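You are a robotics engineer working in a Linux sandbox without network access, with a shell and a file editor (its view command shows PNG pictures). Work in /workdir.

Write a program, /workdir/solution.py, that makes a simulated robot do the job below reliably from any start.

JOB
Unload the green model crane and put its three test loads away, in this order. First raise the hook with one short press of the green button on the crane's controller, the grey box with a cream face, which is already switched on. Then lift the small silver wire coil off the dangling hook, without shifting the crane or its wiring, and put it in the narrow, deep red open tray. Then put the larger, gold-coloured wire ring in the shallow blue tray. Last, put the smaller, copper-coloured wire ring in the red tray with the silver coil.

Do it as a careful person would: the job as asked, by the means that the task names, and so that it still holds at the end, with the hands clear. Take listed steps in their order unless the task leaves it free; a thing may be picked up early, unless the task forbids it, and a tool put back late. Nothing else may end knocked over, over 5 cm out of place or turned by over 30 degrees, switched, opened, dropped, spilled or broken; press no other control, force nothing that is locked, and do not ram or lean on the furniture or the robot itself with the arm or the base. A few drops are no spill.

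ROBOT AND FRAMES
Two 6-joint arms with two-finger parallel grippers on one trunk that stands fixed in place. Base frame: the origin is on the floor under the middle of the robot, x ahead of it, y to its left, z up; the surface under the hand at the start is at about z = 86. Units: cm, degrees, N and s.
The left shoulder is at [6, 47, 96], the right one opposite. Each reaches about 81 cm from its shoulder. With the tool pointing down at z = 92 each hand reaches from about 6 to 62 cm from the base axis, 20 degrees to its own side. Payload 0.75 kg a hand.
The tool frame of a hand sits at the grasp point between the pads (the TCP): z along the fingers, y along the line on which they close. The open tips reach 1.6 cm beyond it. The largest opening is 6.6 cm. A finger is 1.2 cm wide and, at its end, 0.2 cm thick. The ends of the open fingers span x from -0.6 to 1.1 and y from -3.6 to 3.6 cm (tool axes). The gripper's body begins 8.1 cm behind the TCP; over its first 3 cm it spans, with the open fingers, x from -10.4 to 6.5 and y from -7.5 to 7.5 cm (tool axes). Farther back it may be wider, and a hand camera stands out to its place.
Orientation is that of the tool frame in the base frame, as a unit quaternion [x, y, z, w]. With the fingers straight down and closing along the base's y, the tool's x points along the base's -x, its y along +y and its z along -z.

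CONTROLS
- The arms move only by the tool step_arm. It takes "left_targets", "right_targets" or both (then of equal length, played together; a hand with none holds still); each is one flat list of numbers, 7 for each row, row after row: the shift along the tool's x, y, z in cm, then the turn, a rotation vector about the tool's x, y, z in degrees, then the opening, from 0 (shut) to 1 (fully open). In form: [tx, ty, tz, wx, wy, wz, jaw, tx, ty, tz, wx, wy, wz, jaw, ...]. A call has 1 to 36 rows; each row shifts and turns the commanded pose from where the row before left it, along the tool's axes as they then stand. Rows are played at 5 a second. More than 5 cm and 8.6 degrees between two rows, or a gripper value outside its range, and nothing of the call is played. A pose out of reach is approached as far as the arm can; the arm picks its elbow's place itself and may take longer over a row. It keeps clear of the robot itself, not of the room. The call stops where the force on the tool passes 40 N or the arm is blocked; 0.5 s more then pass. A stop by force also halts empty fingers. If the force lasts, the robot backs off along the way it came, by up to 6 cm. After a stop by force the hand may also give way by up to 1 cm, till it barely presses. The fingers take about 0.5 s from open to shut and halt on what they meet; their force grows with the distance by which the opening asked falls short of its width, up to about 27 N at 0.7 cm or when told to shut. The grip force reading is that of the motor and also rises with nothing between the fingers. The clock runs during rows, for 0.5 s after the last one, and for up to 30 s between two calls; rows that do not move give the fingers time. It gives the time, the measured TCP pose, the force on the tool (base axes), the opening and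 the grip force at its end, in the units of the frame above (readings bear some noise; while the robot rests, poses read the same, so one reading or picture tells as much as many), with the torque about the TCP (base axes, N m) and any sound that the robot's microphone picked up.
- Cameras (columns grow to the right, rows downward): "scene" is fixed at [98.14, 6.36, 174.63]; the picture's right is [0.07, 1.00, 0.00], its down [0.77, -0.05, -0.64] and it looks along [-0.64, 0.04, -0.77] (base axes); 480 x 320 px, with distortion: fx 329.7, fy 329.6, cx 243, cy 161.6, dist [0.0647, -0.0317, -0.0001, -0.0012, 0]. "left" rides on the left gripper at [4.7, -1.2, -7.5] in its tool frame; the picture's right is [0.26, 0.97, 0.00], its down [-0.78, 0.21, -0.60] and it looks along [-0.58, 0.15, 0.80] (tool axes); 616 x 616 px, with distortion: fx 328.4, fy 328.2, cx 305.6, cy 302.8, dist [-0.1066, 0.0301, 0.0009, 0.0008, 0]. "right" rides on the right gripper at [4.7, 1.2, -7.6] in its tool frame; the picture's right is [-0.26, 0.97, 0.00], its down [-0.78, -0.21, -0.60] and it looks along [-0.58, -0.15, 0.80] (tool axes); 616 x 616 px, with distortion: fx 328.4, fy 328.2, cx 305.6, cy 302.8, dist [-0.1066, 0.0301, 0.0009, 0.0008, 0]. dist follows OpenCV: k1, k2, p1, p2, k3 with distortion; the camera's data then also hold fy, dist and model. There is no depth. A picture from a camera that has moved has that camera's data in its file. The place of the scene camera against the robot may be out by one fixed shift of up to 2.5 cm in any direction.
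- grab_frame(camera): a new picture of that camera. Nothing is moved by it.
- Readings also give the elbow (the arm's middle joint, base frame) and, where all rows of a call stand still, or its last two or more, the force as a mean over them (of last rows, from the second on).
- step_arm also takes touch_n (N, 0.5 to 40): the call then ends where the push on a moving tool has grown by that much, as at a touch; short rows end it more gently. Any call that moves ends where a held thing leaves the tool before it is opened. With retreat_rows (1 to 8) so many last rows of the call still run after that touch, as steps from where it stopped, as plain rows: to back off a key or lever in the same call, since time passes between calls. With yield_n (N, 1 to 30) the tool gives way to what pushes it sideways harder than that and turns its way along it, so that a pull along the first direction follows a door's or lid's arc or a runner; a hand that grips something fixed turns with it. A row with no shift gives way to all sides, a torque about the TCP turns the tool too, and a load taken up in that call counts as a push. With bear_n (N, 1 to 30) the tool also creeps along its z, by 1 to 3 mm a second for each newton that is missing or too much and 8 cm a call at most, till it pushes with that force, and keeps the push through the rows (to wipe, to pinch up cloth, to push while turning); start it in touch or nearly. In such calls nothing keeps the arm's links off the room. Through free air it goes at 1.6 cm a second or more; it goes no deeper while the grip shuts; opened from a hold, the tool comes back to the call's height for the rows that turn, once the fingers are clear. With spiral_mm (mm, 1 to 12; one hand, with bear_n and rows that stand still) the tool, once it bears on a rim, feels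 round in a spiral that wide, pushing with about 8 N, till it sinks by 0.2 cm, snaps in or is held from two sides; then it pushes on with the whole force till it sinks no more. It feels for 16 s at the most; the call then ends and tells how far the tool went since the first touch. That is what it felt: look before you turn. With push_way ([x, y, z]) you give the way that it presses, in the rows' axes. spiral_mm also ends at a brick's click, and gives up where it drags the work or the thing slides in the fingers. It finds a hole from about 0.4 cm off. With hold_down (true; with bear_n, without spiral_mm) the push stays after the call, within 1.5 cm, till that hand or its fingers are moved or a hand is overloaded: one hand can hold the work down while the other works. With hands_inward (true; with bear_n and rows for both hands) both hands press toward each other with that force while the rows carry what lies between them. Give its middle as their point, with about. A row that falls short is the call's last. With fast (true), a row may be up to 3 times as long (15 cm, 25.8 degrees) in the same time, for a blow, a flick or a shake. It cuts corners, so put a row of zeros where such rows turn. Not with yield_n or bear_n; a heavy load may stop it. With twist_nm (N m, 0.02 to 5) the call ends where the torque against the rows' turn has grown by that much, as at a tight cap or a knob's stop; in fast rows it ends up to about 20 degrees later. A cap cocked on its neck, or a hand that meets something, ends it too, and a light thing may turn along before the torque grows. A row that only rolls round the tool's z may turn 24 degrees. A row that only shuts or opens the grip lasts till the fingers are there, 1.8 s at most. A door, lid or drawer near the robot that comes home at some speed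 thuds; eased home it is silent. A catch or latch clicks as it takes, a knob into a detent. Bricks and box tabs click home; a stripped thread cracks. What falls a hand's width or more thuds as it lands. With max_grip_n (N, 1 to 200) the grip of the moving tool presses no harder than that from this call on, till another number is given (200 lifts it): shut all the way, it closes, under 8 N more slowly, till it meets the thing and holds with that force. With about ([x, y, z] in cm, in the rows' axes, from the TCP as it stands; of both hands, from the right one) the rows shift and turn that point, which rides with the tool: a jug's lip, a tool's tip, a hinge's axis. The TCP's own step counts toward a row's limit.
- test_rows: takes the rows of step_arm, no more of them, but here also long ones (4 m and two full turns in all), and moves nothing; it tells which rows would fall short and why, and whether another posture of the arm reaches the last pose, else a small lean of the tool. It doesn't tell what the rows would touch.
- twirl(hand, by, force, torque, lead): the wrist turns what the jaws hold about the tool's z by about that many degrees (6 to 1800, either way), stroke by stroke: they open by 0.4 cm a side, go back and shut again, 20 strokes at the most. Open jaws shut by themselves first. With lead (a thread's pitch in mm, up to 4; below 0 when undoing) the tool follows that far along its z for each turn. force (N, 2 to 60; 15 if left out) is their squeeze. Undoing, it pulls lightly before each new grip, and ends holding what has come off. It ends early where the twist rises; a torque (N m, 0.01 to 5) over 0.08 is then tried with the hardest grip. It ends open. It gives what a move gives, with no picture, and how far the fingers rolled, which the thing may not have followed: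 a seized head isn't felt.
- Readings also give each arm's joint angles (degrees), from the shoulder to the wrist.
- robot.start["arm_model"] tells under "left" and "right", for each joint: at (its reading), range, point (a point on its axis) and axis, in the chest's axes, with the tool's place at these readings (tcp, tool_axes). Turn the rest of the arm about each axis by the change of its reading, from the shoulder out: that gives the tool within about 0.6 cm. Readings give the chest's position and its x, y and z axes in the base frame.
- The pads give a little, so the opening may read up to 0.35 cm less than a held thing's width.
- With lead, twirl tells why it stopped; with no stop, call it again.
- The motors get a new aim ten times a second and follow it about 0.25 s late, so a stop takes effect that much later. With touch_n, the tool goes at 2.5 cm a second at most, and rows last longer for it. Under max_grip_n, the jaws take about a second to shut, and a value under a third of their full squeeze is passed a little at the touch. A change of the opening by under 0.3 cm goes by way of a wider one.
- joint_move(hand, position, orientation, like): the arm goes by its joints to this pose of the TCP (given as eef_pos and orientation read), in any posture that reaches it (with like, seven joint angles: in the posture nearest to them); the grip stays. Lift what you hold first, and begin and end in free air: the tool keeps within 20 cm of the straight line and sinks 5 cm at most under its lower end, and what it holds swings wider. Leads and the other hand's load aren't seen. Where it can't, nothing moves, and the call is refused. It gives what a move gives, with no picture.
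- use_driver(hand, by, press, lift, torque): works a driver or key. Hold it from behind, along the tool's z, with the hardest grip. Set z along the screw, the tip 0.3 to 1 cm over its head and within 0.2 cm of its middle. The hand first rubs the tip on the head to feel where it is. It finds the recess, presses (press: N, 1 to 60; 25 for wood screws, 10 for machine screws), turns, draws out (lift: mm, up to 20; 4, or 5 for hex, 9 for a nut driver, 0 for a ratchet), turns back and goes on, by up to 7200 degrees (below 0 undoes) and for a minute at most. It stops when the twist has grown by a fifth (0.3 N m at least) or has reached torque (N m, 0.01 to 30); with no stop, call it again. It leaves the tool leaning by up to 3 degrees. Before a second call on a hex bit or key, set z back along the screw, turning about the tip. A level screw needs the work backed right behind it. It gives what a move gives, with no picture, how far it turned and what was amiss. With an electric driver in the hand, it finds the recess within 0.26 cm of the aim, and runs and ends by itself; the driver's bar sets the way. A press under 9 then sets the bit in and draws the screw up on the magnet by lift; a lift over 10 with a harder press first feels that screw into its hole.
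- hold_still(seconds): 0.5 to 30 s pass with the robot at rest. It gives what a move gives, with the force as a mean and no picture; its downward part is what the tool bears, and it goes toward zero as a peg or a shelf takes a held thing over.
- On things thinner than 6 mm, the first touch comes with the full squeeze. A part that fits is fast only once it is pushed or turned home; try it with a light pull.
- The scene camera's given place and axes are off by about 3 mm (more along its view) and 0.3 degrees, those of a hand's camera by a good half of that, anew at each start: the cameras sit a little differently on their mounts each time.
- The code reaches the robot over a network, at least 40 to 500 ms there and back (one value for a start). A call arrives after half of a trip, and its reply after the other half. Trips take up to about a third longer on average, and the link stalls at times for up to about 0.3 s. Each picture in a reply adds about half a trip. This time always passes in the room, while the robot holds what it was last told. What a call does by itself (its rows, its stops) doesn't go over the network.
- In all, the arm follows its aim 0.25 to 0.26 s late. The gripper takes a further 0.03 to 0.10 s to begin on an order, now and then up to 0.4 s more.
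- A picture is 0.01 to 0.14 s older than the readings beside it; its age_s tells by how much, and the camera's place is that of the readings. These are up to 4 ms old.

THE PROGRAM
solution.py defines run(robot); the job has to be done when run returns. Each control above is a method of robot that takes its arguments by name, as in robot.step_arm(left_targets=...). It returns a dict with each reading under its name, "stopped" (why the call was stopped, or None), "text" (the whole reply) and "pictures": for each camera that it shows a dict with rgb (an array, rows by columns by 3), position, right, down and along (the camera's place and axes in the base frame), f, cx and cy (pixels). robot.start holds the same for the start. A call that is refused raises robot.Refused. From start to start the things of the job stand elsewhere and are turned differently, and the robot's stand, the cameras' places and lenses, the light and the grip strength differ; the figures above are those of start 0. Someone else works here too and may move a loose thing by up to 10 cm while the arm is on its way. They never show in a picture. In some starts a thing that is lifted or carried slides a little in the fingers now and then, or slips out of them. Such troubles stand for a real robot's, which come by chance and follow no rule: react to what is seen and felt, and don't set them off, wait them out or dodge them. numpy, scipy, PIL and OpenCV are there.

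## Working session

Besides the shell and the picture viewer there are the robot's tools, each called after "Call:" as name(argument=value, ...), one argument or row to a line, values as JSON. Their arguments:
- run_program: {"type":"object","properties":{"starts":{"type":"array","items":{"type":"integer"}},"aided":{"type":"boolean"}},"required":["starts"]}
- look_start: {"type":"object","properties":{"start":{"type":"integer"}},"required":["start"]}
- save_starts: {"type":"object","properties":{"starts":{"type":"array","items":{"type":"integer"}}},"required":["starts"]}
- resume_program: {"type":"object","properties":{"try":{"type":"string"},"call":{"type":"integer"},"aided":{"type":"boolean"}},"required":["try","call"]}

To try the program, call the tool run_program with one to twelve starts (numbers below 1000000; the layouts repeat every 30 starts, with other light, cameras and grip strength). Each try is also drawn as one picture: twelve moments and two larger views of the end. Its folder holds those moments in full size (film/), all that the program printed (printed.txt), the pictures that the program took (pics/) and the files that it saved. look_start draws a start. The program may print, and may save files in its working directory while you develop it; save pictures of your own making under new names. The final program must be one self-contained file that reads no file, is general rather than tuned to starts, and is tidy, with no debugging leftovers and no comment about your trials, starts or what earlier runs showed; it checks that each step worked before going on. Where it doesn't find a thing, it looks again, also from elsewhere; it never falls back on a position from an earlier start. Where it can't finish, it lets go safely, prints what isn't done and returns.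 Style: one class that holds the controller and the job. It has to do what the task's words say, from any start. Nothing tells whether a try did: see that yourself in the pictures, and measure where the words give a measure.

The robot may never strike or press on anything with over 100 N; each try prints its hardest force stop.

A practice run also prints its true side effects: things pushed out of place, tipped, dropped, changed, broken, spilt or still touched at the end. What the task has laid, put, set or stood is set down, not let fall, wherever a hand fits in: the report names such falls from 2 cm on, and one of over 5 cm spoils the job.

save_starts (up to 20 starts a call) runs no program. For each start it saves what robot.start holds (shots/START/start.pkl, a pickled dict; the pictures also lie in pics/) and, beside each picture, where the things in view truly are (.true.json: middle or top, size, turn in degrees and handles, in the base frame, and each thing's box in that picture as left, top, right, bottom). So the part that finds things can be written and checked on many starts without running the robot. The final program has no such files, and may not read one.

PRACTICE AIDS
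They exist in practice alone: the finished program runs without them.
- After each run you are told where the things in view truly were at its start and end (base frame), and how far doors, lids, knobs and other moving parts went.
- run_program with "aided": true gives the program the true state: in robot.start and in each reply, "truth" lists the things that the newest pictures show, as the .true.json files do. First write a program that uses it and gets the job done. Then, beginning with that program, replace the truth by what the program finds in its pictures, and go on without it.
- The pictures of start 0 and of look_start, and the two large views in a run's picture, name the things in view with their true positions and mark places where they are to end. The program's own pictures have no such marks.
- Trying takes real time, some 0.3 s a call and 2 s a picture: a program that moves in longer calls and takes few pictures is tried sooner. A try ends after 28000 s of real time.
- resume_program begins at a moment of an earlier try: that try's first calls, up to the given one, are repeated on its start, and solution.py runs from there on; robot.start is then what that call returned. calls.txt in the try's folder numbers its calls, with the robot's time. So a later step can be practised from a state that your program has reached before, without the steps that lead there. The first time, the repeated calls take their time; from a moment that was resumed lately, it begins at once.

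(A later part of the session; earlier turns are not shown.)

Call:
run_program(
  starts=[180,181,182,183,184,185,186,187,188,189],
)

```text
start 180: the program ran to its end; ended at 236 s after 114 calls; force stops 0; side effects: none; picture: runs/034_start180/film.png
truly, at the start (base frame, cm): hook up button middle [54.2, 10.0, 90.3], slid to -0.0 (shut 0.0, open 0.3); solder coil middle [62.3, -10.5, 91.7], turned -118.0 degrees; small red tray middle [31.1, -9.6, 87.0], turned 2.0 degrees; brass wire coil middle [42.7, -27.0, 86.2], turned -90.0 degrees; blue load tray middle [41.5, -10.3, 86.4], turned -47.0 degrees; copper wire coil middle [47.7, -17.0, 86.2], turned -90.0 degrees; blue shop towel middle [37.3, 56.3, 86.1]; crane controller plug middle [55.3, 64.0, 90.3], turned -90.0 degrees; hoist line middle [62.3, -10.5, 96.3], slid to 0.0 (shut -4.4, open 6.9); crane hook middle [62.3, -10.5, 93.7], turned to -0.0 degrees (shut -100.0, open 100.0); crane controller cord middle [51.7, 45.1, 87.0]; connector box middle [60.2, -10.9, 88.0], turned -85.0 degrees; steel rule middle [62.3, -21.7, 86.0], turned -77.0 degrees; crane boom middle [67.0, -15.4, 95.2], turned to -0.0 degrees (shut 0.0, open 360.0); control cable middle [56.7, -2.7, 86.3]; model crane middle [66.4, -17.0, 89.8], turned -90.0 degrees
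truly, at the end (base frame, cm): hook up button middle [54.2, 10.0, 90.3], slid to -0.0 (shut 0.0, open 0.3); solder coil middle [31.0, -10.2, 86.6], turned -139.0 degrees; small red tray middle [31.1, -9.6, 87.0], turned 2.0 degrees; brass wire coil middle [41.3, -10.2, 86.6], turned -86.0 degrees; blue load tray middle [41.5, -10.3, 86.4], turned -47.0 degrees; copper wire coil middle [31.0, -9.3, 86.8], turned -135.0 degrees; blue shop towel middle [37.3, 56.3, 86.1]; crane controller cord middle [51.7, 45.1, 87.0]; hoist line middle [62.4, -10.5, 98.0], slid to -1.65 (shut -4.4, open 6.9); swing left button middle [54.2, 17.4, 90.3], slid to -0.0 (shut 0.0, open 0.3); crane hook middle [62.4, -10.5, 95.4], turned to 4.1 degrees (shut -100.0, open 100.0); connector box middle [60.2, -10.9, 88.0], turned -85.0 degrees; steel rule middle [62.3, -21.7, 86.0], turned -77.0 degrees; swing right button middle [54.2, 14.4, 90.3], slid to -0.0 (shut 0.0, open 0.3); practice circuit board middle [61.8, 32.0, 86.5], turned -90.0 degrees; control cable middle [56.7, -2.7, 86.3]
truly, parts that move: hook up button slides from 0 (shut) to 3 (open) mm: -0 at the start, -0 to -0 on the way, -0 at the end; hoist line slides from -44 (shut) to 69 (open) mm: 0 at the start, -16.5 to 0 on the way, -16.5 at the end; crane hook turns from -100 (shut) to 100 (open) degrees: -0 at the start, -0 to 4.1 on the way, 4.1 at the end; crane boom turns from 0 (shut) to 360 (open) degrees: -0 at the start, -0 to -0 on the way, 0 at the end; swing left button slides from 0 (shut) to 3 (open) mm: -0 at the start, -0 to -0 on the way, -0 at the end; swing right button slides from 0 (shut) to 3 (open) mm: -0 at the start, -0 to -0 on the way, -0 at the end; crane power switch turns from -12 (shut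) to 12 (open) degrees: 12 at the start, 12 to 12 on the way, 12 at the end; hook down button slides from 0 (shut) to 3 (open) mm: -0 at the start, -0 to -0 on the way, -0 at the end
Done: raise the hook
Done: put the silver load in the red tray
Done: put the gold load in the blue tray
Done: put the copper load in the red tray

start 181: the program ran to its end; ended at 232 s after 116 calls; force stops 0; side effects: none; picture: runs/034_start181/film.png
truly, at the start (base frame, cm): hook up button middle [54.2, 15.0, 90.3], slid to -0.0 (shut 0.0, open 0.3); solder coil middle [62.3, -5.5, 91.7], turned -118.0 degrees; small red tray middle [35.0, -11.0, 87.0], turned -133.0 degrees; brass wire coil middle [42.7, -22.0, 86.2], turned -90.0 degrees; blue load tray middle [32.1, -2.8, 86.4], turned 163.0 degrees; copper wire coil middle [47.7, -12.0, 86.2], turned -90.0 degrees; blue shop towel middle [37.3, 61.3, 86.1]; crane controller plug middle [55.3, 69.0, 90.3], turned -90.0 degrees; crane controller cord middle [51.7, 50.1, 87.0]; soldering iron rest middle [67.1, 54.0, 88.3], turned -90.0 degrees; hoist line middle [62.3, -5.5, 96.3], slid to 0.0 (shut -4.4, open 6.9); soldering iron middle [67.7, 54.0, 89.7], turned 180.0 degrees; crane hook middle [62.3, -5.5, 93.7], turned to -0.0 degrees (shut -100.0, open 100.0); solder reel middle [73.0, 66.0, 87.4], turned -90.0 degrees; connector box middle [60.2, -5.9, 88.0], turned -85.0 degrees; steel rule middle [62.3, -16.7, 86.0], turned -77.0 degrees
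truly, at the end (base frame, cm): hook up button middle [54.2, 15.0, 90.3], slid to -0.0 (shut 0.0, open 0.3); solder coil middle [35.4, -11.1, 86.6], turned -72.0 degrees; small red tray middle [35.0, -11.0, 87.0], turned -133.0 degrees; brass wire coil middle [31.9, -3.0, 86.6], turned -65.0 degrees; blue load tray middle [32.1, -2.8, 86.4], turned 163.0 degrees; copper wire coil middle [34.6, -10.8, 86.8], turned -89.0 degrees; crane controller cord middle [51.7, 50.1, 87.0]; blue shop towel middle [37.3, 61.3, 86.1]; swing left button middle [54.2, 22.4, 90.3], slid to -0.0 (shut 0.0, open 0.3); swing right button middle [54.2, 19.4, 90.3], slid to -0.0 (shut 0.0, open 0.3); crane power switch middle [57.9, 22.1, 90.3], turned to 12.0 degrees (shut -12.0, open 12.0); steel rule middle [62.3, -16.7, 86.0], turned -77.0 degrees; hoist line middle [62.4, -5.5, 97.9], slid to -1.56 (shut -4.4, open 6.9); crane hook middle [62.3, -5.5, 95.3], turned to 3.6 degrees (shut -100.0, open 100.0); practice circuit board middle [61.8, 37.0, 86.5], turned -90.0 degrees; connector box middle [60.2, -5.9, 88.0], turned -85.0 degrees
truly, parts that move: hook up button slides from 0 (shut) to 3 (open) mm: -0 at the start, -0 to -0 on the way, -0 at the end; hoist line slides from -44 (shut) to 69 (open) mm: 0 at the start, -15.6 to 0 on the way, -15.6 at the end; crane hook turns from -100 (shut) to 100 (open) degrees: -0 at the start, -0 to 3.6 on the way, 3.6 at the end; swing left button slides from 0 (shut) to 3 (open) mm: -0 at the start, -0 to -0 on the way, -0 at the end; swing right button slides from 0 (shut) to 3 (open) mm: -0 at the start, -0 to -0 on the way, -0 at the end; crane power switch turns from -12 (shut) to 12 (open) degrees: 12 at the start, 12 to 12 on the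 way, 12 at the end; hook down button slides from 0 (shut) to 3 (open) mm: -0 at the start, -0 to -0 on the way, -0 at the end; speed dial turns from -60 (shut) to 60 (open) degrees: -0 at the start, -0 to -0 on the way, -0 at the end
Done: raise the hook
Done: put the silver load in the red tray
Done: put the gold load in the blue tray
Done: put the copper load in the red tray

start 182: the program ran to its end; ended at 228 s after 112 calls; force stops 0; side effects: none; picture: runs/034_start182/film.png
truly, at the start (base frame, cm): hook up button middle [54.2, 5.0, 90.3], slid to -0.0 (shut 0.0, open 0.3); solder coil middle [62.3, -15.5, 91.7], turned -118.0 degrees; small red tray middle [33.5, -7.6, 87.0], turned 10.0 degrees; brass wire coil middle [42.7, -32.0, 86.2], turned -90.0 degrees; blue load tray middle [42.5, -12.6, 86.4], turned 114.0 degrees; copper wire coil middle [47.7, -22.0, 86.2], turned -90.0 degrees; crane controller plug middle [55.3, 59.0, 90.3], turned -90.0 degrees; blue shop towel middle [37.3, 51.3, 86.1]; cell tester middle [56.5, -59.5, 87.1], turned -90.0 degrees; crane controller cord middle [51.7, 40.1, 87.0]; big flat screwdriver middle [68.0, -39.8, 87.5], turned 63.0 degrees; steel rule middle [62.3, -26.7, 86.0], turned -77.0 degrees; AA cell middle [64.6, -56.2, 86.7], turned -6.0 degrees; crane boom middle [67.0, -20.4, 95.2], turned to -0.0 degrees (shut 0.0, open 360.0); AA cell middle [65.0, -58.8, 86.7], turned -1.0 degrees; model crane middle [66.4, -22.0, 89.8], turned -90.0 degrees
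truly, at the end (base frame, cm): hook up button middle [54.2, 5.0, 90.3], slid to -0.0 (shut 0.0, open 0.3); solder coil middle [33.8, -6.7, 86.6], turned -112.0 degrees; small red tray middle [33.7, -7.2, 87.0], turned 10.0 degrees; brass wire coil middle [42.4, -12.5, 86.6], turned -103.0 degrees; blue load tray middle [42.5, -12.6, 86.4], turned 114.0 degrees; copper wire coil middle [33.7, -7.2, 86.9], turned -132.0 degrees; blue shop towel middle [37.3, 51.3, 86.1]; crane controller cord middle [51.7, 40.1, 87.0]; hoist line middle [62.3, -15.4, 98.0], slid to -1.66 (shut -4.4, open 6.9); crane hook middle [62.3, -15.4, 95.4], turned to 1.0 degrees (shut -100.0, open 100.0); connector box middle [60.2, -15.9, 88.0], turned -85.0 degrees; control cable middle [56.7, -7.7, 86.3]; crane controller plug middle [55.3, 59.0, 90.3], turned -90.0 degrees; steel rule middle [62.3, -26.7, 86.0], turned -77.0 degrees; red wire middle [62.5, -13.1, 87.9]; crane boom middle [67.0, -20.4, 95.2], turned to 0.0 degrees (shut 0.0, open 360.0)
truly, parts that move: hook up button slides from 0 (shut) to 3 (open) mm: -0 at the start, -0 to -0 on the way, -0 at the end; crane boom turns from 0 (shut) to 360 (open) degrees: -0 at the start, -0 to -0 on the way, 0 at the end; hook down button slides from 0 (shut) to 3 (open) mm: -0 at the start, -0 to -0 on the way, -0 at the end; swing left button slides from 0 (shut) to 3 (open) mm: -0 at the start, -0 to -0 on the way, -0 at the end; hoist line slides from -44 (shut) to 69 (open) mm: 0 at the start, -16.6 to 0 on the way, -16.6 at the end; crane hook turns from -100 (shut) to 100 (open) degrees: -0 at the start, -0.5 to 1 on the way, 1 at the end; speed dial turns from -60 (shut) to 60 (open) degrees: -0 at the start, -0 to -0 on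 the way, 0 at the end; swing right button slides from 0 (shut) to 3 (open) mm: -0 at the start, -0 to -0 on the way, -0 at the end
Done: raise the hook
Done: put the silver load in the red tray
Done: put the gold load in the blue tray
Done: put the copper load in the red tray

start 183: the program ran to its end; ended at 226 s after 111 calls; force stops 0; side effects: none; picture: runs/034_start183/film.png
truly, at the start (base frame, cm): hook up button middle [49.2, 10.0, 90.3], slid to -0.0 (shut 0.0, open 0.3); solder coil middle [57.3, -10.5, 91.7], turned -118.0 degrees; small red tray middle [40.5, -2.0, 87.0], turned -164.0 degrees; brass wire coil middle [37.7, -27.0, 86.2], turned -90.0 degrees; blue load tray middle [43.8, -11.9, 86.4], turned -142.0 degrees; copper wire coil middle [42.7, -17.0, 86.2], turned -90.0 degrees; hook down button middle [49.2, 7.0, 90.3], slid to -0.0 (shut 0.0, open 0.3); swing right button middle [49.2, 14.4, 90.3], slid to -0.0 (shut 0.0, open 0.3); swing left button middle [49.2, 17.4, 90.3], slid to -0.0 (shut 0.0, open 0.3); speed dial middle [52.7, 7.5, 90.7], turned to -0.0 degrees (shut -60.0, open 60.0); crane controller middle [50.8, 12.2, 88.0], turned -90.0 degrees; crane power switch middle [52.9, 17.1, 90.3], turned to 12.0 degrees (shut -12.0, open 12.0); control cable middle [51.7, -2.7, 86.3]; hoist line middle [57.3, -10.5, 96.3], slid to 0.0 (shut -4.4, open 6.9); crane hook middle [57.3, -10.5, 93.7], turned to -0.0 degrees (shut -100.0, open 100.0); connector box middle [55.2, -10.9, 88.0], turned -85.0 degrees
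truly, at the end (base frame, cm): hook up button middle [49.2, 10.0, 90.3], slid to -0.0 (shut 0.0, open 0.3); solder coil middle [40.5, -2.3, 86.6], turned -126.0 degrees; small red tray middle [40.5, -2.0, 87.0], turned -164.0 degrees; brass wire coil middle [43.6, -12.2, 86.6], turned -24.0 degrees; blue load tray middle [43.8, -11.9, 86.4], turned -142.0 degrees; copper wire coil middle [40.8, -1.6, 86.8], turned -165.0 degrees; hoist line middle [57.4, -10.5, 97.9], slid to -1.59 (shut -4.4, open 6.9); crane hook middle [57.4, -10.5, 95.3], turned to 3.5 degrees (shut -100.0, open 100.0); connector box middle [55.2, -10.9, 88.0], turned -85.0 degrees; swing left button middle [49.2, 17.4, 90.3], slid to -0.0 (shut 0.0, open 0.3); steel rule middle [57.3, -21.7, 86.0], turned -77.0 degrees; crane boom middle [62.0, -15.4, 95.2], turned to 0.0 degrees (shut 0.0, open 360.0); swing right button middle [49.2, 14.4, 90.3], slid to -0.0 (shut 0.0, open 0.3); control cable middle [51.7, -2.7, 86.3]; model crane middle [61.4, -17.0, 89.8], turned -90.0 degrees; winch drum middle [61.0, -16.6, 88.0], turned to -217.6 degrees (shut -587.0, open 928.0)
truly, parts that move: hook up button slides from 0 (shut) to 3 (open) mm: -0 at the start, -0 to -0 on the way, -0 at the end; hook down button slides from 0 (shut) to 3 (open) mm: -0 at the start, -0 to -0 on the way, -0 at the end; swing right button slides from 0 (shut) to 3 (open) mm: -0 at the start, -0 to -0 on the way, -0 at the end; swing left button slides from 0 (shut) to 3 (open) mm: -0 at the start, -0 to -0 on the way, -0 at the end; speed dial turns from -60 (shut) to 60 (open) degrees: -0 at the start, -0 to -0 on the way, 0 at the end; crane power switch turns from -12 (shut) to 12 (open) degrees: 12 at the start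, 12 to 12 on the way, 12 at the end; hoist line slides from -44 (shut) to 69 (open) mm: 0 at the start, -15.9 to 0 on the way, -15.9 at the end; crane hook turns from -100 (shut) to 100 (open) degrees: -0 at the start, -0 to 3.5 on the way, 3.5 at the end
Done: raise the hook
Done: put the silver load in the red tray
Done: put the gold load in the blue tray
Done: put the copper load in the red tray

start 184: the program ran to its end; ended at 247 s after 114 calls; force stops 0; side effects: none; picture: runs/034_start184/film.png
truly, at the start (base frame, cm): hook up button middle [54.2, 15.0, 90.3], slid to -0.0 (shut 0.0, open 0.3); solder coil middle [62.3, -5.5, 91.7], turned -118.0 degrees; small red tray middle [52.3, -7.3, 87.0], turned -82.0 degrees; brass wire coil middle [42.7, -22.0, 86.2], turned -90.0 degrees; blue load tray middle [31.3, -6.7, 86.4], turned 0.0 degrees; copper wire coil middle [47.7, -12.0, 86.2], turned -90.0 degrees; blue shop towel middle [37.3, 61.3, 86.1]; crane controller plug middle [55.3, 69.0, 90.3], turned -90.0 degrees; crane controller cord middle [51.7, 50.1, 87.0]; soldering iron rest middle [67.1, 54.0, 88.3], turned -90.0 degrees; crane hook middle [62.3, -5.5, 93.7], turned to -0.0 degrees (shut -100.0, open 100.0); soldering iron middle [67.6, 54.0, 89.7], turned 180.0 degrees; connector box middle [60.2, -5.9, 88.0], turned -85.0 degrees; control cable middle [56.7, 2.3, 86.3]; hook down button middle [54.2, 12.0, 90.3], slid to -0.0 (shut 0.0, open 0.3); solder reel middle [73.0, 66.0, 87.4], turned -90.0 degrees
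truly, at the end (base frame, cm): hook up button middle [54.2, 15.0, 90.3], slid to -0.0 (shut 0.0, open 0.3); solder coil middle [52.2, -7.4, 86.6], turned -119.0 degrees; small red tray middle [52.3, -7.3, 87.0], turned -82.0 degrees; brass wire coil middle [31.1, -7.0, 86.6], turned -60.0 degrees; blue load tray middle [31.3, -6.7, 86.4], turned 1.0 degrees; crane controller cord middle [51.7, 50.1, 87.0]; swing left button middle [54.2, 22.4, 90.3], slid to -0.0 (shut 0.0, open 0.3); swing right button middle [54.2, 19.4, 90.3], slid to -0.0 (shut 0.0, open 0.3); crane power switch middle [57.9, 22.1, 90.3], turned to 12.0 degrees (shut -12.0, open 12.0); crane controller middle [55.8, 17.2, 88.0], turned -90.0 degrees; steel rule middle [62.3, -16.7, 86.0], turned -77.0 degrees; hook down button middle [54.2, 12.0, 90.3], slid to -0.0 (shut 0.0, open 0.3); hoist line middle [62.4, -5.5, 97.9], slid to -1.6 (shut -4.4, open 6.9); crane hook middle [62.4, -5.4, 95.3], turned to 4.1 degrees (shut -100.0, open 100.0); connector box middle [60.2, -5.9, 88.0], turned -85.0 degrees; speed dial middle [57.7, 12.5, 90.7], turned to -0.0 degrees (shut -60.0, open 60.0)
truly, parts that move: hook up button slides from 0 (shut) to 3 (open) mm: -0 at the start, -0 to -0 on the way, -0 at the end; crane hook turns from -100 (shut) to 100 (open) degrees: -0 at the start, -0.6 to 4.1 on the way, 4.1 at the end; hook down button slides from 0 (shut) to 3 (open) mm: -0 at the start, -0 to -0 on the way, -0 at the end; swing left button slides from 0 (shut) to 3 (open) mm: -0 at the start, -0 to -0 on the way, -0 at the end; swing right button slides from 0 (shut) to 3 (open) mm: -0 at the start, -0 to -0 on the way, -0 at the end; crane power switch turns from -12 (shut) to 12 (open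) degrees: 12 at the start, 12 to 12 on the way, 12 at the end; speed dial turns from -60 (shut) to 60 (open) degrees: -0 at the start, -0 to -0 on the way, -0 at the end; hoist line slides from -44 (shut) to 69 (open) mm: 0 at the start, -16 to 0 on the way, -16 at the end
Done: raise the hook
Done: put the silver load in the red tray
Done: put the gold load in the blue tray
Done: put the copper load in the red tray

start 185: the program ran to its end; ended at 275 s after 111 calls; force stops 0; side effects: none; picture: runs/034_start185/film.png
truly, at the start (base frame, cm): hook up button middle [54.2, 15.0, 90.3], slid to -0.0 (shut 0.0, open 0.3); solder coil middle [62.3, -5.5, 91.7], turned -118.0 degrees; small red tray middle [40.5, -3.0, 87.0], turned 152.0 degrees; brass wire coil middle [42.7, -22.0, 86.2], turned -90.0 degrees; blue load tray middle [31.5, -5.8, 86.4], turned 18.0 degrees; copper wire coil middle [47.7, -12.0, 86.2], turned -90.0 degrees; blue shop towel middle [37.3, 61.3, 86.1]; crane controller plug middle [55.3, 69.0, 90.3], turned -90.0 degrees; crane controller cord middle [51.7, 50.1, 87.0]; hoist line middle [62.3, -5.5, 96.3], slid to 0.0 (shut -4.4, open 6.9); crane hook middle [62.3, -5.5, 93.7], turned to -0.0 degrees (shut -100.0, open 100.0); connector box middle [60.2, -5.9, 88.0], turned -85.0 degrees; control cable middle [56.7, 2.3, 86.3]; soldering iron rest middle [67.1, 54.0, 88.3], turned -90.0 degrees; hook down button middle [54.2, 12.0, 90.3], slid to -0.0 (shut 0.0, open 0.3); soldering iron middle [67.6, 54.0, 89.7], turned 180.0 degrees
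truly, at the end (base frame, cm): solder coil middle [40.2, -3.4, 86.6], turned -155.0 degrees; small red tray middle [40.5, -3.0, 87.0], turned 152.0 degrees; brass wire coil middle [31.3, -5.9, 86.6], turned -42.0 degrees; blue load tray middle [31.5, -5.8, 86.4], turned 18.0 degrees; copper wire coil middle [40.6, -3.2, 86.9], turned 12.0 degrees; crane controller cord middle [51.7, 50.1, 87.0]; blue shop towel middle [37.3, 61.3, 86.1]; crane power switch middle [57.9, 22.1, 90.3], turned to 12.0 degrees (shut -12.0, open 12.0); steel rule middle [62.3, -16.7, 86.0], turned -77.0 degrees; practice circuit board middle [61.8, 37.0, 86.5], turned -90.0 degrees; hoist line middle [62.4, -5.5, 97.9], slid to -1.58 (shut -4.4, open 6.9); crane controller middle [55.8, 17.2, 88.0], turned -90.0 degrees; crane hook middle [62.4, -5.5, 95.3], turned to 4.0 degrees (shut -100.0, open 100.0); connector box middle [60.2, -5.9, 88.0], turned -85.0 degrees; crane boom middle [67.0, -10.4, 95.2], turned to 0.0 degrees (shut 0.0, open 360.0); cell tester middle [56.5, -49.5, 87.1], turned -90.0 degrees
truly, parts that move: hook up button slides from 0 (shut) to 3 (open) mm: -0 at the start, -0 to -0 on the way, -0 at the end; hoist line slides from -44 (shut) to 69 (open) mm: 0 at the start, -15.8 to 0 on the way, -15.8 at the end; crane hook turns from -100 (shut) to 100 (open) degrees: -0 at the start, -0.3 to 4 on the way, 4 at the end; hook down button slides from 0 (shut) to 3 (open) mm: -0 at the start, -0 to -0 on the way, -0 at the end; swing left button slides from 0 (shut) to 3 (open) mm: -0 at the start, -0 to -0 on the way, -0 at the end; swing right button slides from 0 (shut) to 3 (open) mm: -0 at the start, -0 to -0 on the way, -0 at the end; crane power switch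 turns from -12 (shut) to 12 (open) degrees: 12 at the start, 12 to 12 on the way, 12 at the end; crane boom turns from 0 (shut) to 360 (open) degrees: -0 at the start, -0 to -0 on the way, 0 at the end
Done: raise the hook
Done: put the silver load in the red tray
Done: put the gold load in the blue tray
Done: put the copper load in the red tray

start 186: the program ran to its end; ended at 270 s after 121 calls; force stops 0; side effects: none; picture: runs/034_start186/film.png
truly, at the start (base frame, cm): hook up button middle [54.2, 15.0, 90.3], slid to -0.0 (shut 0.0, open 0.3); small red tray middle [31.5, 6.9, 87.0], turned 140.0 degrees; brass wire coil middle [42.7, -22.0, 86.2], turned -90.0 degrees; blue load tray middle [37.8, -20.6, 86.4], turned 179.0 degrees; blue shop towel middle [37.3, 61.3, 86.1]; crane controller plug middle [55.3, 69.0, 90.3], turned -90.0 degrees; crane controller cord middle [51.7, 50.1, 87.0]; steel rule middle [62.3, -16.7, 86.0], turned -77.0 degrees; connector box middle [60.2, -5.9, 88.0], turned -85.0 degrees; crane boom middle [67.0, -10.4, 95.2], turned to -0.0 degrees (shut 0.0, open 360.0); model crane middle [66.4, -12.0, 89.8], turned -90.0 degrees; slewing gear middle [66.2, -10.0, 88.1], turned to -0.0 degrees (shut 0.0, open 360.0); big flat screwdriver middle [68.0, -29.8, 87.5], turned 63.0 degrees; control cable middle [56.7, 2.3, 86.3]; driver board middle [62.2, -3.1, 87.0], turned -90.0 degrees; servo lead middle [66.4, -5.3, 89.3]
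truly, at the end (base frame, cm): solder coil middle [31.3, 6.3, 86.6], turned -75.0 degrees; small red tray middle [31.5, 6.9, 87.0], turned 140.0 degrees; brass wire coil middle [37.9, -20.6, 86.6], turned 33.0 degrees; blue load tray middle [37.8, -20.6, 86.4], turned 179.0 degrees; crane controller cord middle [51.7, 50.1, 87.0]; blue shop towel middle [37.3, 61.3, 86.1]; swing left button middle [54.2, 22.4, 90.3], slid to -0.0 (shut 0.0, open 0.3); swing right button middle [54.2, 19.4, 90.3], slid to -0.0 (shut 0.0, open 0.3); crane power switch middle [57.9, 22.1, 90.3], turned to 12.0 degrees (shut -12.0, open 12.0); practice circuit board middle [61.8, 37.0, 86.5], turned -90.0 degrees; steel rule middle [62.3, -16.7, 86.0], turned -77.0 degrees; hoist line middle [62.3, -5.5, 97.9], slid to -1.63 (shut -4.4, open 6.9); crane controller middle [55.8, 17.2, 88.0], turned -90.0 degrees; crane hook middle [62.4, -5.5, 95.4], turned to -1.6 degrees (shut -100.0, open 100.0); connector box middle [60.2, -5.9, 88.0], turned -85.0 degrees; crane boom middle [67.0, -10.4, 95.2], turned to -0.0 degrees (shut 0.0, open 360.0)
truly, parts that move: hook up button slides from 0 (shut) to 3 (open) mm: -0 at the start, -0 to -0 on the way, -0 at the end; crane boom turns from 0 (shut) to 360 (open) degrees: -0 at the start, -0 to -0 on the way, -0 at the end; slewing gear turns from 0 (shut) to 360 (open) degrees: -0 at the start, -0 to -0 on the way, -0 at the end; swing left button slides from 0 (shut) to 3 (open) mm: -0 at the start, -0 to -0 on the way, -0 at the end; swing right button slides from 0 (shut) to 3 (open) mm: -0 at the start, -0 to -0 on the way, -0 at the end; crane power switch turns from -12 (shut) to 12 (open) degrees: 12 at the start, 12 to 12 on the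 way, 12 at the end; hook down button slides from 0 (shut) to 3 (open) mm: -0 at the start, -0 to -0 on the way, -0 at the end; speed dial turns from -60 (shut) to 60 (open) degrees: -0 at the start, -0 to -0 on the way, 0 at the end
Done: raise the hook
Done: put the silver load in the red tray
Done: put the gold load in the blue tray
Done: put the copper load in the red tray

start 187: the program ran to its end; ended at 257 s after 120 calls; force stops 0; side effects: none; picture: runs/034_start187/film.png
truly, at the start (base frame, cm): hook up button middle [49.2, 15.0, 90.3], slid to -0.0 (shut 0.0, open 0.3); solder coil middle [57.3, -5.5, 91.7], turned -118.0 degrees; small red tray middle [46.3, -3.1, 87.0], turned 20.0 degrees; brass wire coil middle [37.7, -22.0, 86.2], turned -90.0 degrees; blue load tray middle [30.5, -16.8, 86.4], turned 177.0 degrees; copper wire coil middle [42.7, -12.0, 86.2], turned -90.0 degrees; crane controller plug middle [50.3, 69.0, 90.3], turned -90.0 degrees; blue shop towel middle [32.3, 61.3, 86.1]; crane controller cord middle [46.7, 50.1, 87.0]; steel rule middle [57.3, -16.7, 86.0], turned -77.0 degrees; crane hook middle [57.3, -5.5, 93.7], turned to -0.0 degrees (shut -100.0, open 100.0); soldering iron rest middle [62.1, 54.0, 88.3], turned -90.0 degrees; crane boom middle [62.0, -10.4, 95.2], turned to -0.0 degrees (shut 0.0, open 360.0); big flat screwdriver middle [63.0, -29.8, 87.5], turned 63.0 degrees; connector box middle [55.2, -5.9, 88.0], turned -85.0 degrees; soldering iron middle [62.6, 54.0, 89.7], turned 180.0 degrees
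truly, at the end (base frame, cm): hook up button middle [49.2, 15.0, 90.3], slid to -0.0 (shut 0.0, open 0.3); solder coil middle [46.6, -2.8, 86.6], turned -150.0 degrees; small red tray middle [46.4, -3.0, 87.0], turned 20.0 degrees; brass wire coil middle [30.2, -16.9, 86.6], turned -71.0 degrees; blue load tray middle [30.5, -16.8, 86.4], turned 177.0 degrees; copper wire coil middle [46.2, -2.7, 86.9], turned -120.0 degrees; crane controller cord middle [46.7, 50.1, 87.0]; swing left button middle [49.2, 22.4, 90.3], slid to -0.0 (shut 0.0, open 0.3); swing right button middle [49.2, 19.4, 90.3], slid to -0.0 (shut 0.0, open 0.3); crane power switch middle [52.9, 22.1, 90.3], turned to 12.0 degrees (shut -12.0, open 12.0); steel rule middle [57.3, -16.7, 86.0], turned -77.0 degrees; hoist line middle [57.3, -5.4, 97.9], slid to -1.63 (shut -4.4, open 6.9); crane hook middle [57.3, -5.4, 95.3], turned to 1.3 degrees (shut -100.0, open 100.0); practice circuit board middle [56.8, 37.0, 86.5], turned -90.0 degrees; connector box middle [55.2, -5.9, 88.0], turned -85.0 degrees; crane boom middle [62.0, -10.4, 95.2], turned to -0.0 degrees (shut 0.0, open 360.0)
truly, parts that move: hook up button slides from 0 (shut) to 3 (open) mm: -0 at the start, -0 to -0 on the way, -0 at the end; crane hook turns from -100 (shut) to 100 (open) degrees: -0 at the start, -0 to 1.3 on the way, 1.3 at the end; crane boom turns from 0 (shut) to 360 (open) degrees: -0 at the start, -0 to -0 on the way, -0 at the end; swing left button slides from 0 (shut) to 3 (open) mm: -0 at the start, -0 to -0 on the way, -0 at the end; swing right button slides from 0 (shut) to 3 (open) mm: -0 at the start, -0 to -0 on the way, -0 at the end; crane power switch turns from -12 (shut) to 12 (open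) degrees: 12 at the start, 12 to 12 on the way, 12 at the end; hook down button slides from 0 (shut) to 3 (open) mm: -0 at the start, -0 to -0 on the way, -0 at the end; hoist line slides from -44 (shut) to 69 (open) mm: 0 at the start, -16.3 to 0 on the way, -16.3 at the end
Done: raise the hook
Done: put the silver load in the red tray
Done: put the gold load in the blue tray
Done: put the copper load in the red tray

start 188: the program ran to its end; ended at 233 s after 111 calls; force stops 0; side effects: none; picture: runs/034_start188/film.png
truly, at the start (base frame, cm): hook up button middle [54.2, 10.0, 90.3], slid to -0.0 (shut 0.0, open 0.3); solder coil middle [62.3, -10.5, 91.7], turned -118.0 degrees; small red tray middle [43.8, -15.5, 87.0], turned 91.0 degrees; brass wire coil middle [42.7, -27.0, 86.2], turned -90.0 degrees; blue load tray middle [35.0, -28.2, 86.4], turned -18.0 degrees; copper wire coil middle [47.7, -17.0, 86.2], turned -90.0 degrees; blue shop towel middle [37.3, 56.3, 86.1]; crane controller plug middle [55.3, 64.0, 90.3], turned -90.0 degrees; crane controller cord middle [51.7, 45.1, 87.0]; soldering iron rest middle [67.1, 49.0, 88.3], turned -90.0 degrees; soldering iron middle [67.7, 49.0, 89.7], turned 180.0 degrees; solder reel middle [73.0, 61.0, 87.4], turned -90.0 degrees; soldering station switch middle [70.9, 39.0, 92.5], turned to -12.0 degrees (shut -12.0, open 12.0); practice circuit board middle [61.8, 32.0, 86.5], turned -90.0 degrees; crane boom middle [67.0, -15.4, 95.2], turned to -0.0 degrees (shut 0.0, open 360.0); steel rule middle [62.3, -21.7, 86.0], turned -77.0 degrees
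truly, at the end (base frame, cm): hook up button middle [54.2, 10.0, 90.3], slid to -0.0 (shut 0.0, open 0.3); solder coil middle [43.1, -15.5, 86.6], turned -139.0 degrees; small red tray middle [43.8, -15.5, 87.0], turned 91.0 degrees; brass wire coil middle [34.7, -28.2, 86.6], turned -82.0 degrees; blue load tray middle [35.0, -28.2, 86.4], turned -18.0 degrees; blue shop towel middle [37.3, 56.3, 86.1]; crane controller cord middle [51.7, 45.1, 87.0]; hoist line middle [62.4, -10.5, 98.0], slid to -1.66 (shut -4.4, open 6.9); crane hook middle [62.3, -10.4, 95.4], turned to 1.5 degrees (shut -100.0, open 100.0); connector box middle [60.2, -10.9, 88.0], turned -85.0 degrees; swing left button middle [54.2, 17.4, 90.3], slid to -0.0 (shut 0.0, open 0.3); steel rule middle [62.3, -21.7, 86.0], turned -77.0 degrees; swing right button middle [54.2, 14.4, 90.3], slid to -0.0 (shut 0.0, open 0.3); control cable middle [56.7, -2.7, 86.3]; practice circuit board middle [61.8, 32.0, 86.5], turned -90.0 degrees; crane boom middle [67.0, -15.4, 95.2], turned to -0.0 degrees (shut 0.0, open 360.0)
truly, parts that move: hook up button slides from 0 (shut) to 3 (open) mm: -0 at the start, -0 to -0 on the way, -0 at the end; soldering station switch turns from -12 (shut) to 12 (open) degrees: -12 at the start, -12 to -12 on the way, -12 at the end; crane boom turns from 0 (shut) to 360 (open) degrees: -0 at the start, -0 to -0 on the way, -0 at the end; swing left button slides from 0 (shut) to 3 (open) mm: -0 at the start, -0 to -0 on the way, -0 at the end; swing right button slides from 0 (shut) to 3 (open) mm: -0 at the start, -0 to -0 on the way, -0 at the end; crane power switch turns from -12 (shut) to 12 (open) degrees: 12 at the start, 12 to 12 on the way, 12 at the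 end; hook down button slides from 0 (shut) to 3 (open) mm: -0 at the start, -0 to -0 on the way, -0 at the end; hoist line slides from -44 (shut) to 69 (open) mm: 0 at the start, -16.6 to 0 on the way, -16.6 at the end
Done: raise the hook
Done: put the silver load in the red tray
Done: put the gold load in the blue tray
Done: put the copper load in the red tray

start 189: the program ran to its end; ended at 233 s after 117 calls; force stops 0; side effects: none; picture: runs/034_start189/film.png
truly, at the start (base frame, cm): hook up button middle [54.2, 15.0, 90.3], slid to -0.0 (shut 0.0, open 0.3); solder coil middle [62.3, -5.5, 91.7], turned -118.0 degrees; small red tray middle [50.0, -5.6, 87.0], turned -136.0 degrees; brass wire coil middle [42.7, -22.0, 86.2], turned -90.0 degrees; blue load tray middle [31.2, -0.3, 86.4], turned -87.0 degrees; copper wire coil middle [47.7, -12.0, 86.2], turned -90.0 degrees; blue shop towel middle [37.3, 61.3, 86.1]; crane controller plug middle [55.3, 69.0, 90.3], turned -90.0 degrees; crane controller cord middle [51.7, 50.1, 87.0]; hoist line middle [62.3, -5.5, 96.3], slid to 0.0 (shut -4.4, open 6.9); crane hook middle [62.3, -5.5, 93.7], turned to -0.0 degrees (shut -100.0, open 100.0); connector box middle [60.2, -5.9, 88.0], turned -85.0 degrees; crane boom middle [67.0, -10.4, 95.2], turned to -0.0 degrees (shut 0.0, open 360.0); soldering iron rest middle [67.1, 54.0, 88.3], turned -90.0 degrees; steel rule middle [62.3, -16.7, 86.0], turned -77.0 degrees; control cable middle [56.7, 2.3, 86.3]
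truly, at the end (base frame, cm): hook up button middle [54.2, 15.0, 90.3], slid to -0.0 (shut 0.0, open 0.3); solder coil middle [49.9, -5.8, 86.6], turned -112.0 degrees; small red tray middle [50.2, -5.5, 87.0], turned -137.0 degrees; brass wire coil middle [31.0, -0.1, 86.6], turned -122.0 degrees; blue load tray middle [31.2, -0.3, 86.4], turned -87.0 degrees; crane controller cord middle [51.7, 50.1, 87.0]; swing left button middle [54.2, 22.4, 90.3], slid to -0.0 (shut 0.0, open 0.3); swing right button middle [54.2, 19.4, 90.3], slid to -0.0 (shut 0.0, open 0.3); crane power switch middle [57.9, 22.1, 90.3], turned to 12.0 degrees (shut -12.0, open 12.0); steel rule middle [62.3, -16.7, 86.0], turned -77.0 degrees; practice circuit board middle [61.8, 37.0, 86.5], turned -90.0 degrees; hoist line middle [62.3, -5.5, 97.9], slid to -1.55 (shut -4.4, open 6.9); crane controller middle [55.8, 17.2, 88.0], turned -90.0 degrees; crane hook middle [62.3, -5.5, 95.3], turned to 1.0 degrees (shut -100.0, open 100.0); connector box middle [60.2, -5.9, 88.0], turned -85.0 degrees; hook down button middle [54.2, 12.0, 90.3], slid to -0.0 (shut 0.0, open 0.3)
truly, parts that move: hook up button slides from 0 (shut) to 3 (open) mm: -0 at the start, -0 to -0 on the way, -0 at the end; hoist line slides from -44 (shut) to 69 (open) mm: 0 at the start, -15.5 to 0 on the way, -15.5 at the end; crane hook turns from -100 (shut) to 100 (open) degrees: -0 at the start, -0 to 1 on the way, 1 at the end; crane boom turns from 0 (shut) to 360 (open) degrees: -0 at the start, -0 to -0 on the way, -0 at the end; swing left button slides from 0 (shut) to 3 (open) mm: -0 at the start, -0 to -0 on the way, -0 at the end; swing right button slides from 0 (shut) to 3 (open) mm: -0 at the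 start, -0 to -0 on the way, -0 at the end; crane power switch turns from -12 (shut) to 12 (open) degrees: 12 at the start, 12 to 12 on the way, 12 at the end; hook down button slides from 0 (shut) to 3 (open) mm: -0 at the start, -0 to -0 on the way, -0 at the end
Done: raise the hook
Done: put the silver load in the red tray
Done: put the gold load in the blue tray
Done: put the copper load in the red tray
```

```bash
cd /workdir; cat tmp/ends.py; python tmp/ends.py 034; ls runs/034_start184 runs/034_start184/pics | tail -30
```

```text
"""sheet of the program's last looks into the trays: python tmp/ends.py <prefix>"""
import sys,glob,cv2,numpy as np,os
ims=[]
for d in sorted(glob.glob(f'runs/{sys.argv[1]}_start*'),key=lambda s:int(s.split('start')[1])):
    P=sorted(glob.glob(d+'/pics/*right.png'));im=cv2.imread(P[-1]).astype(float)
    b,g,r=np.moveaxis(cv2.GaussianBlur(im,(0,0),1),2,0);m=((r-g-2*abs(g-b))/(r+12)>0.25).astype(np.uint8)
    n,l,st,c=cv2.connectedComponentsWithStats(cv2.morphologyEx(m,cv2.MORPH_CLOSE,np.ones((9,9))));k=1+st[1:,4].argmax();x,y=c[k]
    cr=cv2.resize(cv2.getRectSubPix(im.astype(np.uint8),(190,190),(x,y)),(200,200));cv2.putText(cr,d.split('start')[1],(3,14),0,0.5,(255,0,0),2);ims.append(cr)
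    print(d[5:],open(d+'/printed.txt').read().count('Done:'),end='; ')
while len(ims)%6: ims.append(ims[0]*0)
cv2.imwrite('tmp/v.png',np.vstack([np.hstack(ims[r:r+6]) for r in range(0,len(ims),6)]))
034_start180 4; 034_start181 4; 034_start182 4; 034_start183 4; 034_start184 4; 034_start185 4; 034_start186 4; 034_start187 4; 034_start188 4; 034_start189 4; 053_left.json
053_left.png
060_right.json
060_right.png
064_left.json
064_left.png
066_right.json
066_right.png
079_left.json
079_left.png
085_right.json
085_right.png
094_right.json
094_right.png
097_right.json
097_right.png
101_right.json
101_right.png
108_right.json
108_right.png
117_right.json
117_right.png
120_right.json
120_right.png
124_right.json
124_right.png
131_right.json
131_right.png
142_right.json
142_right.png
```

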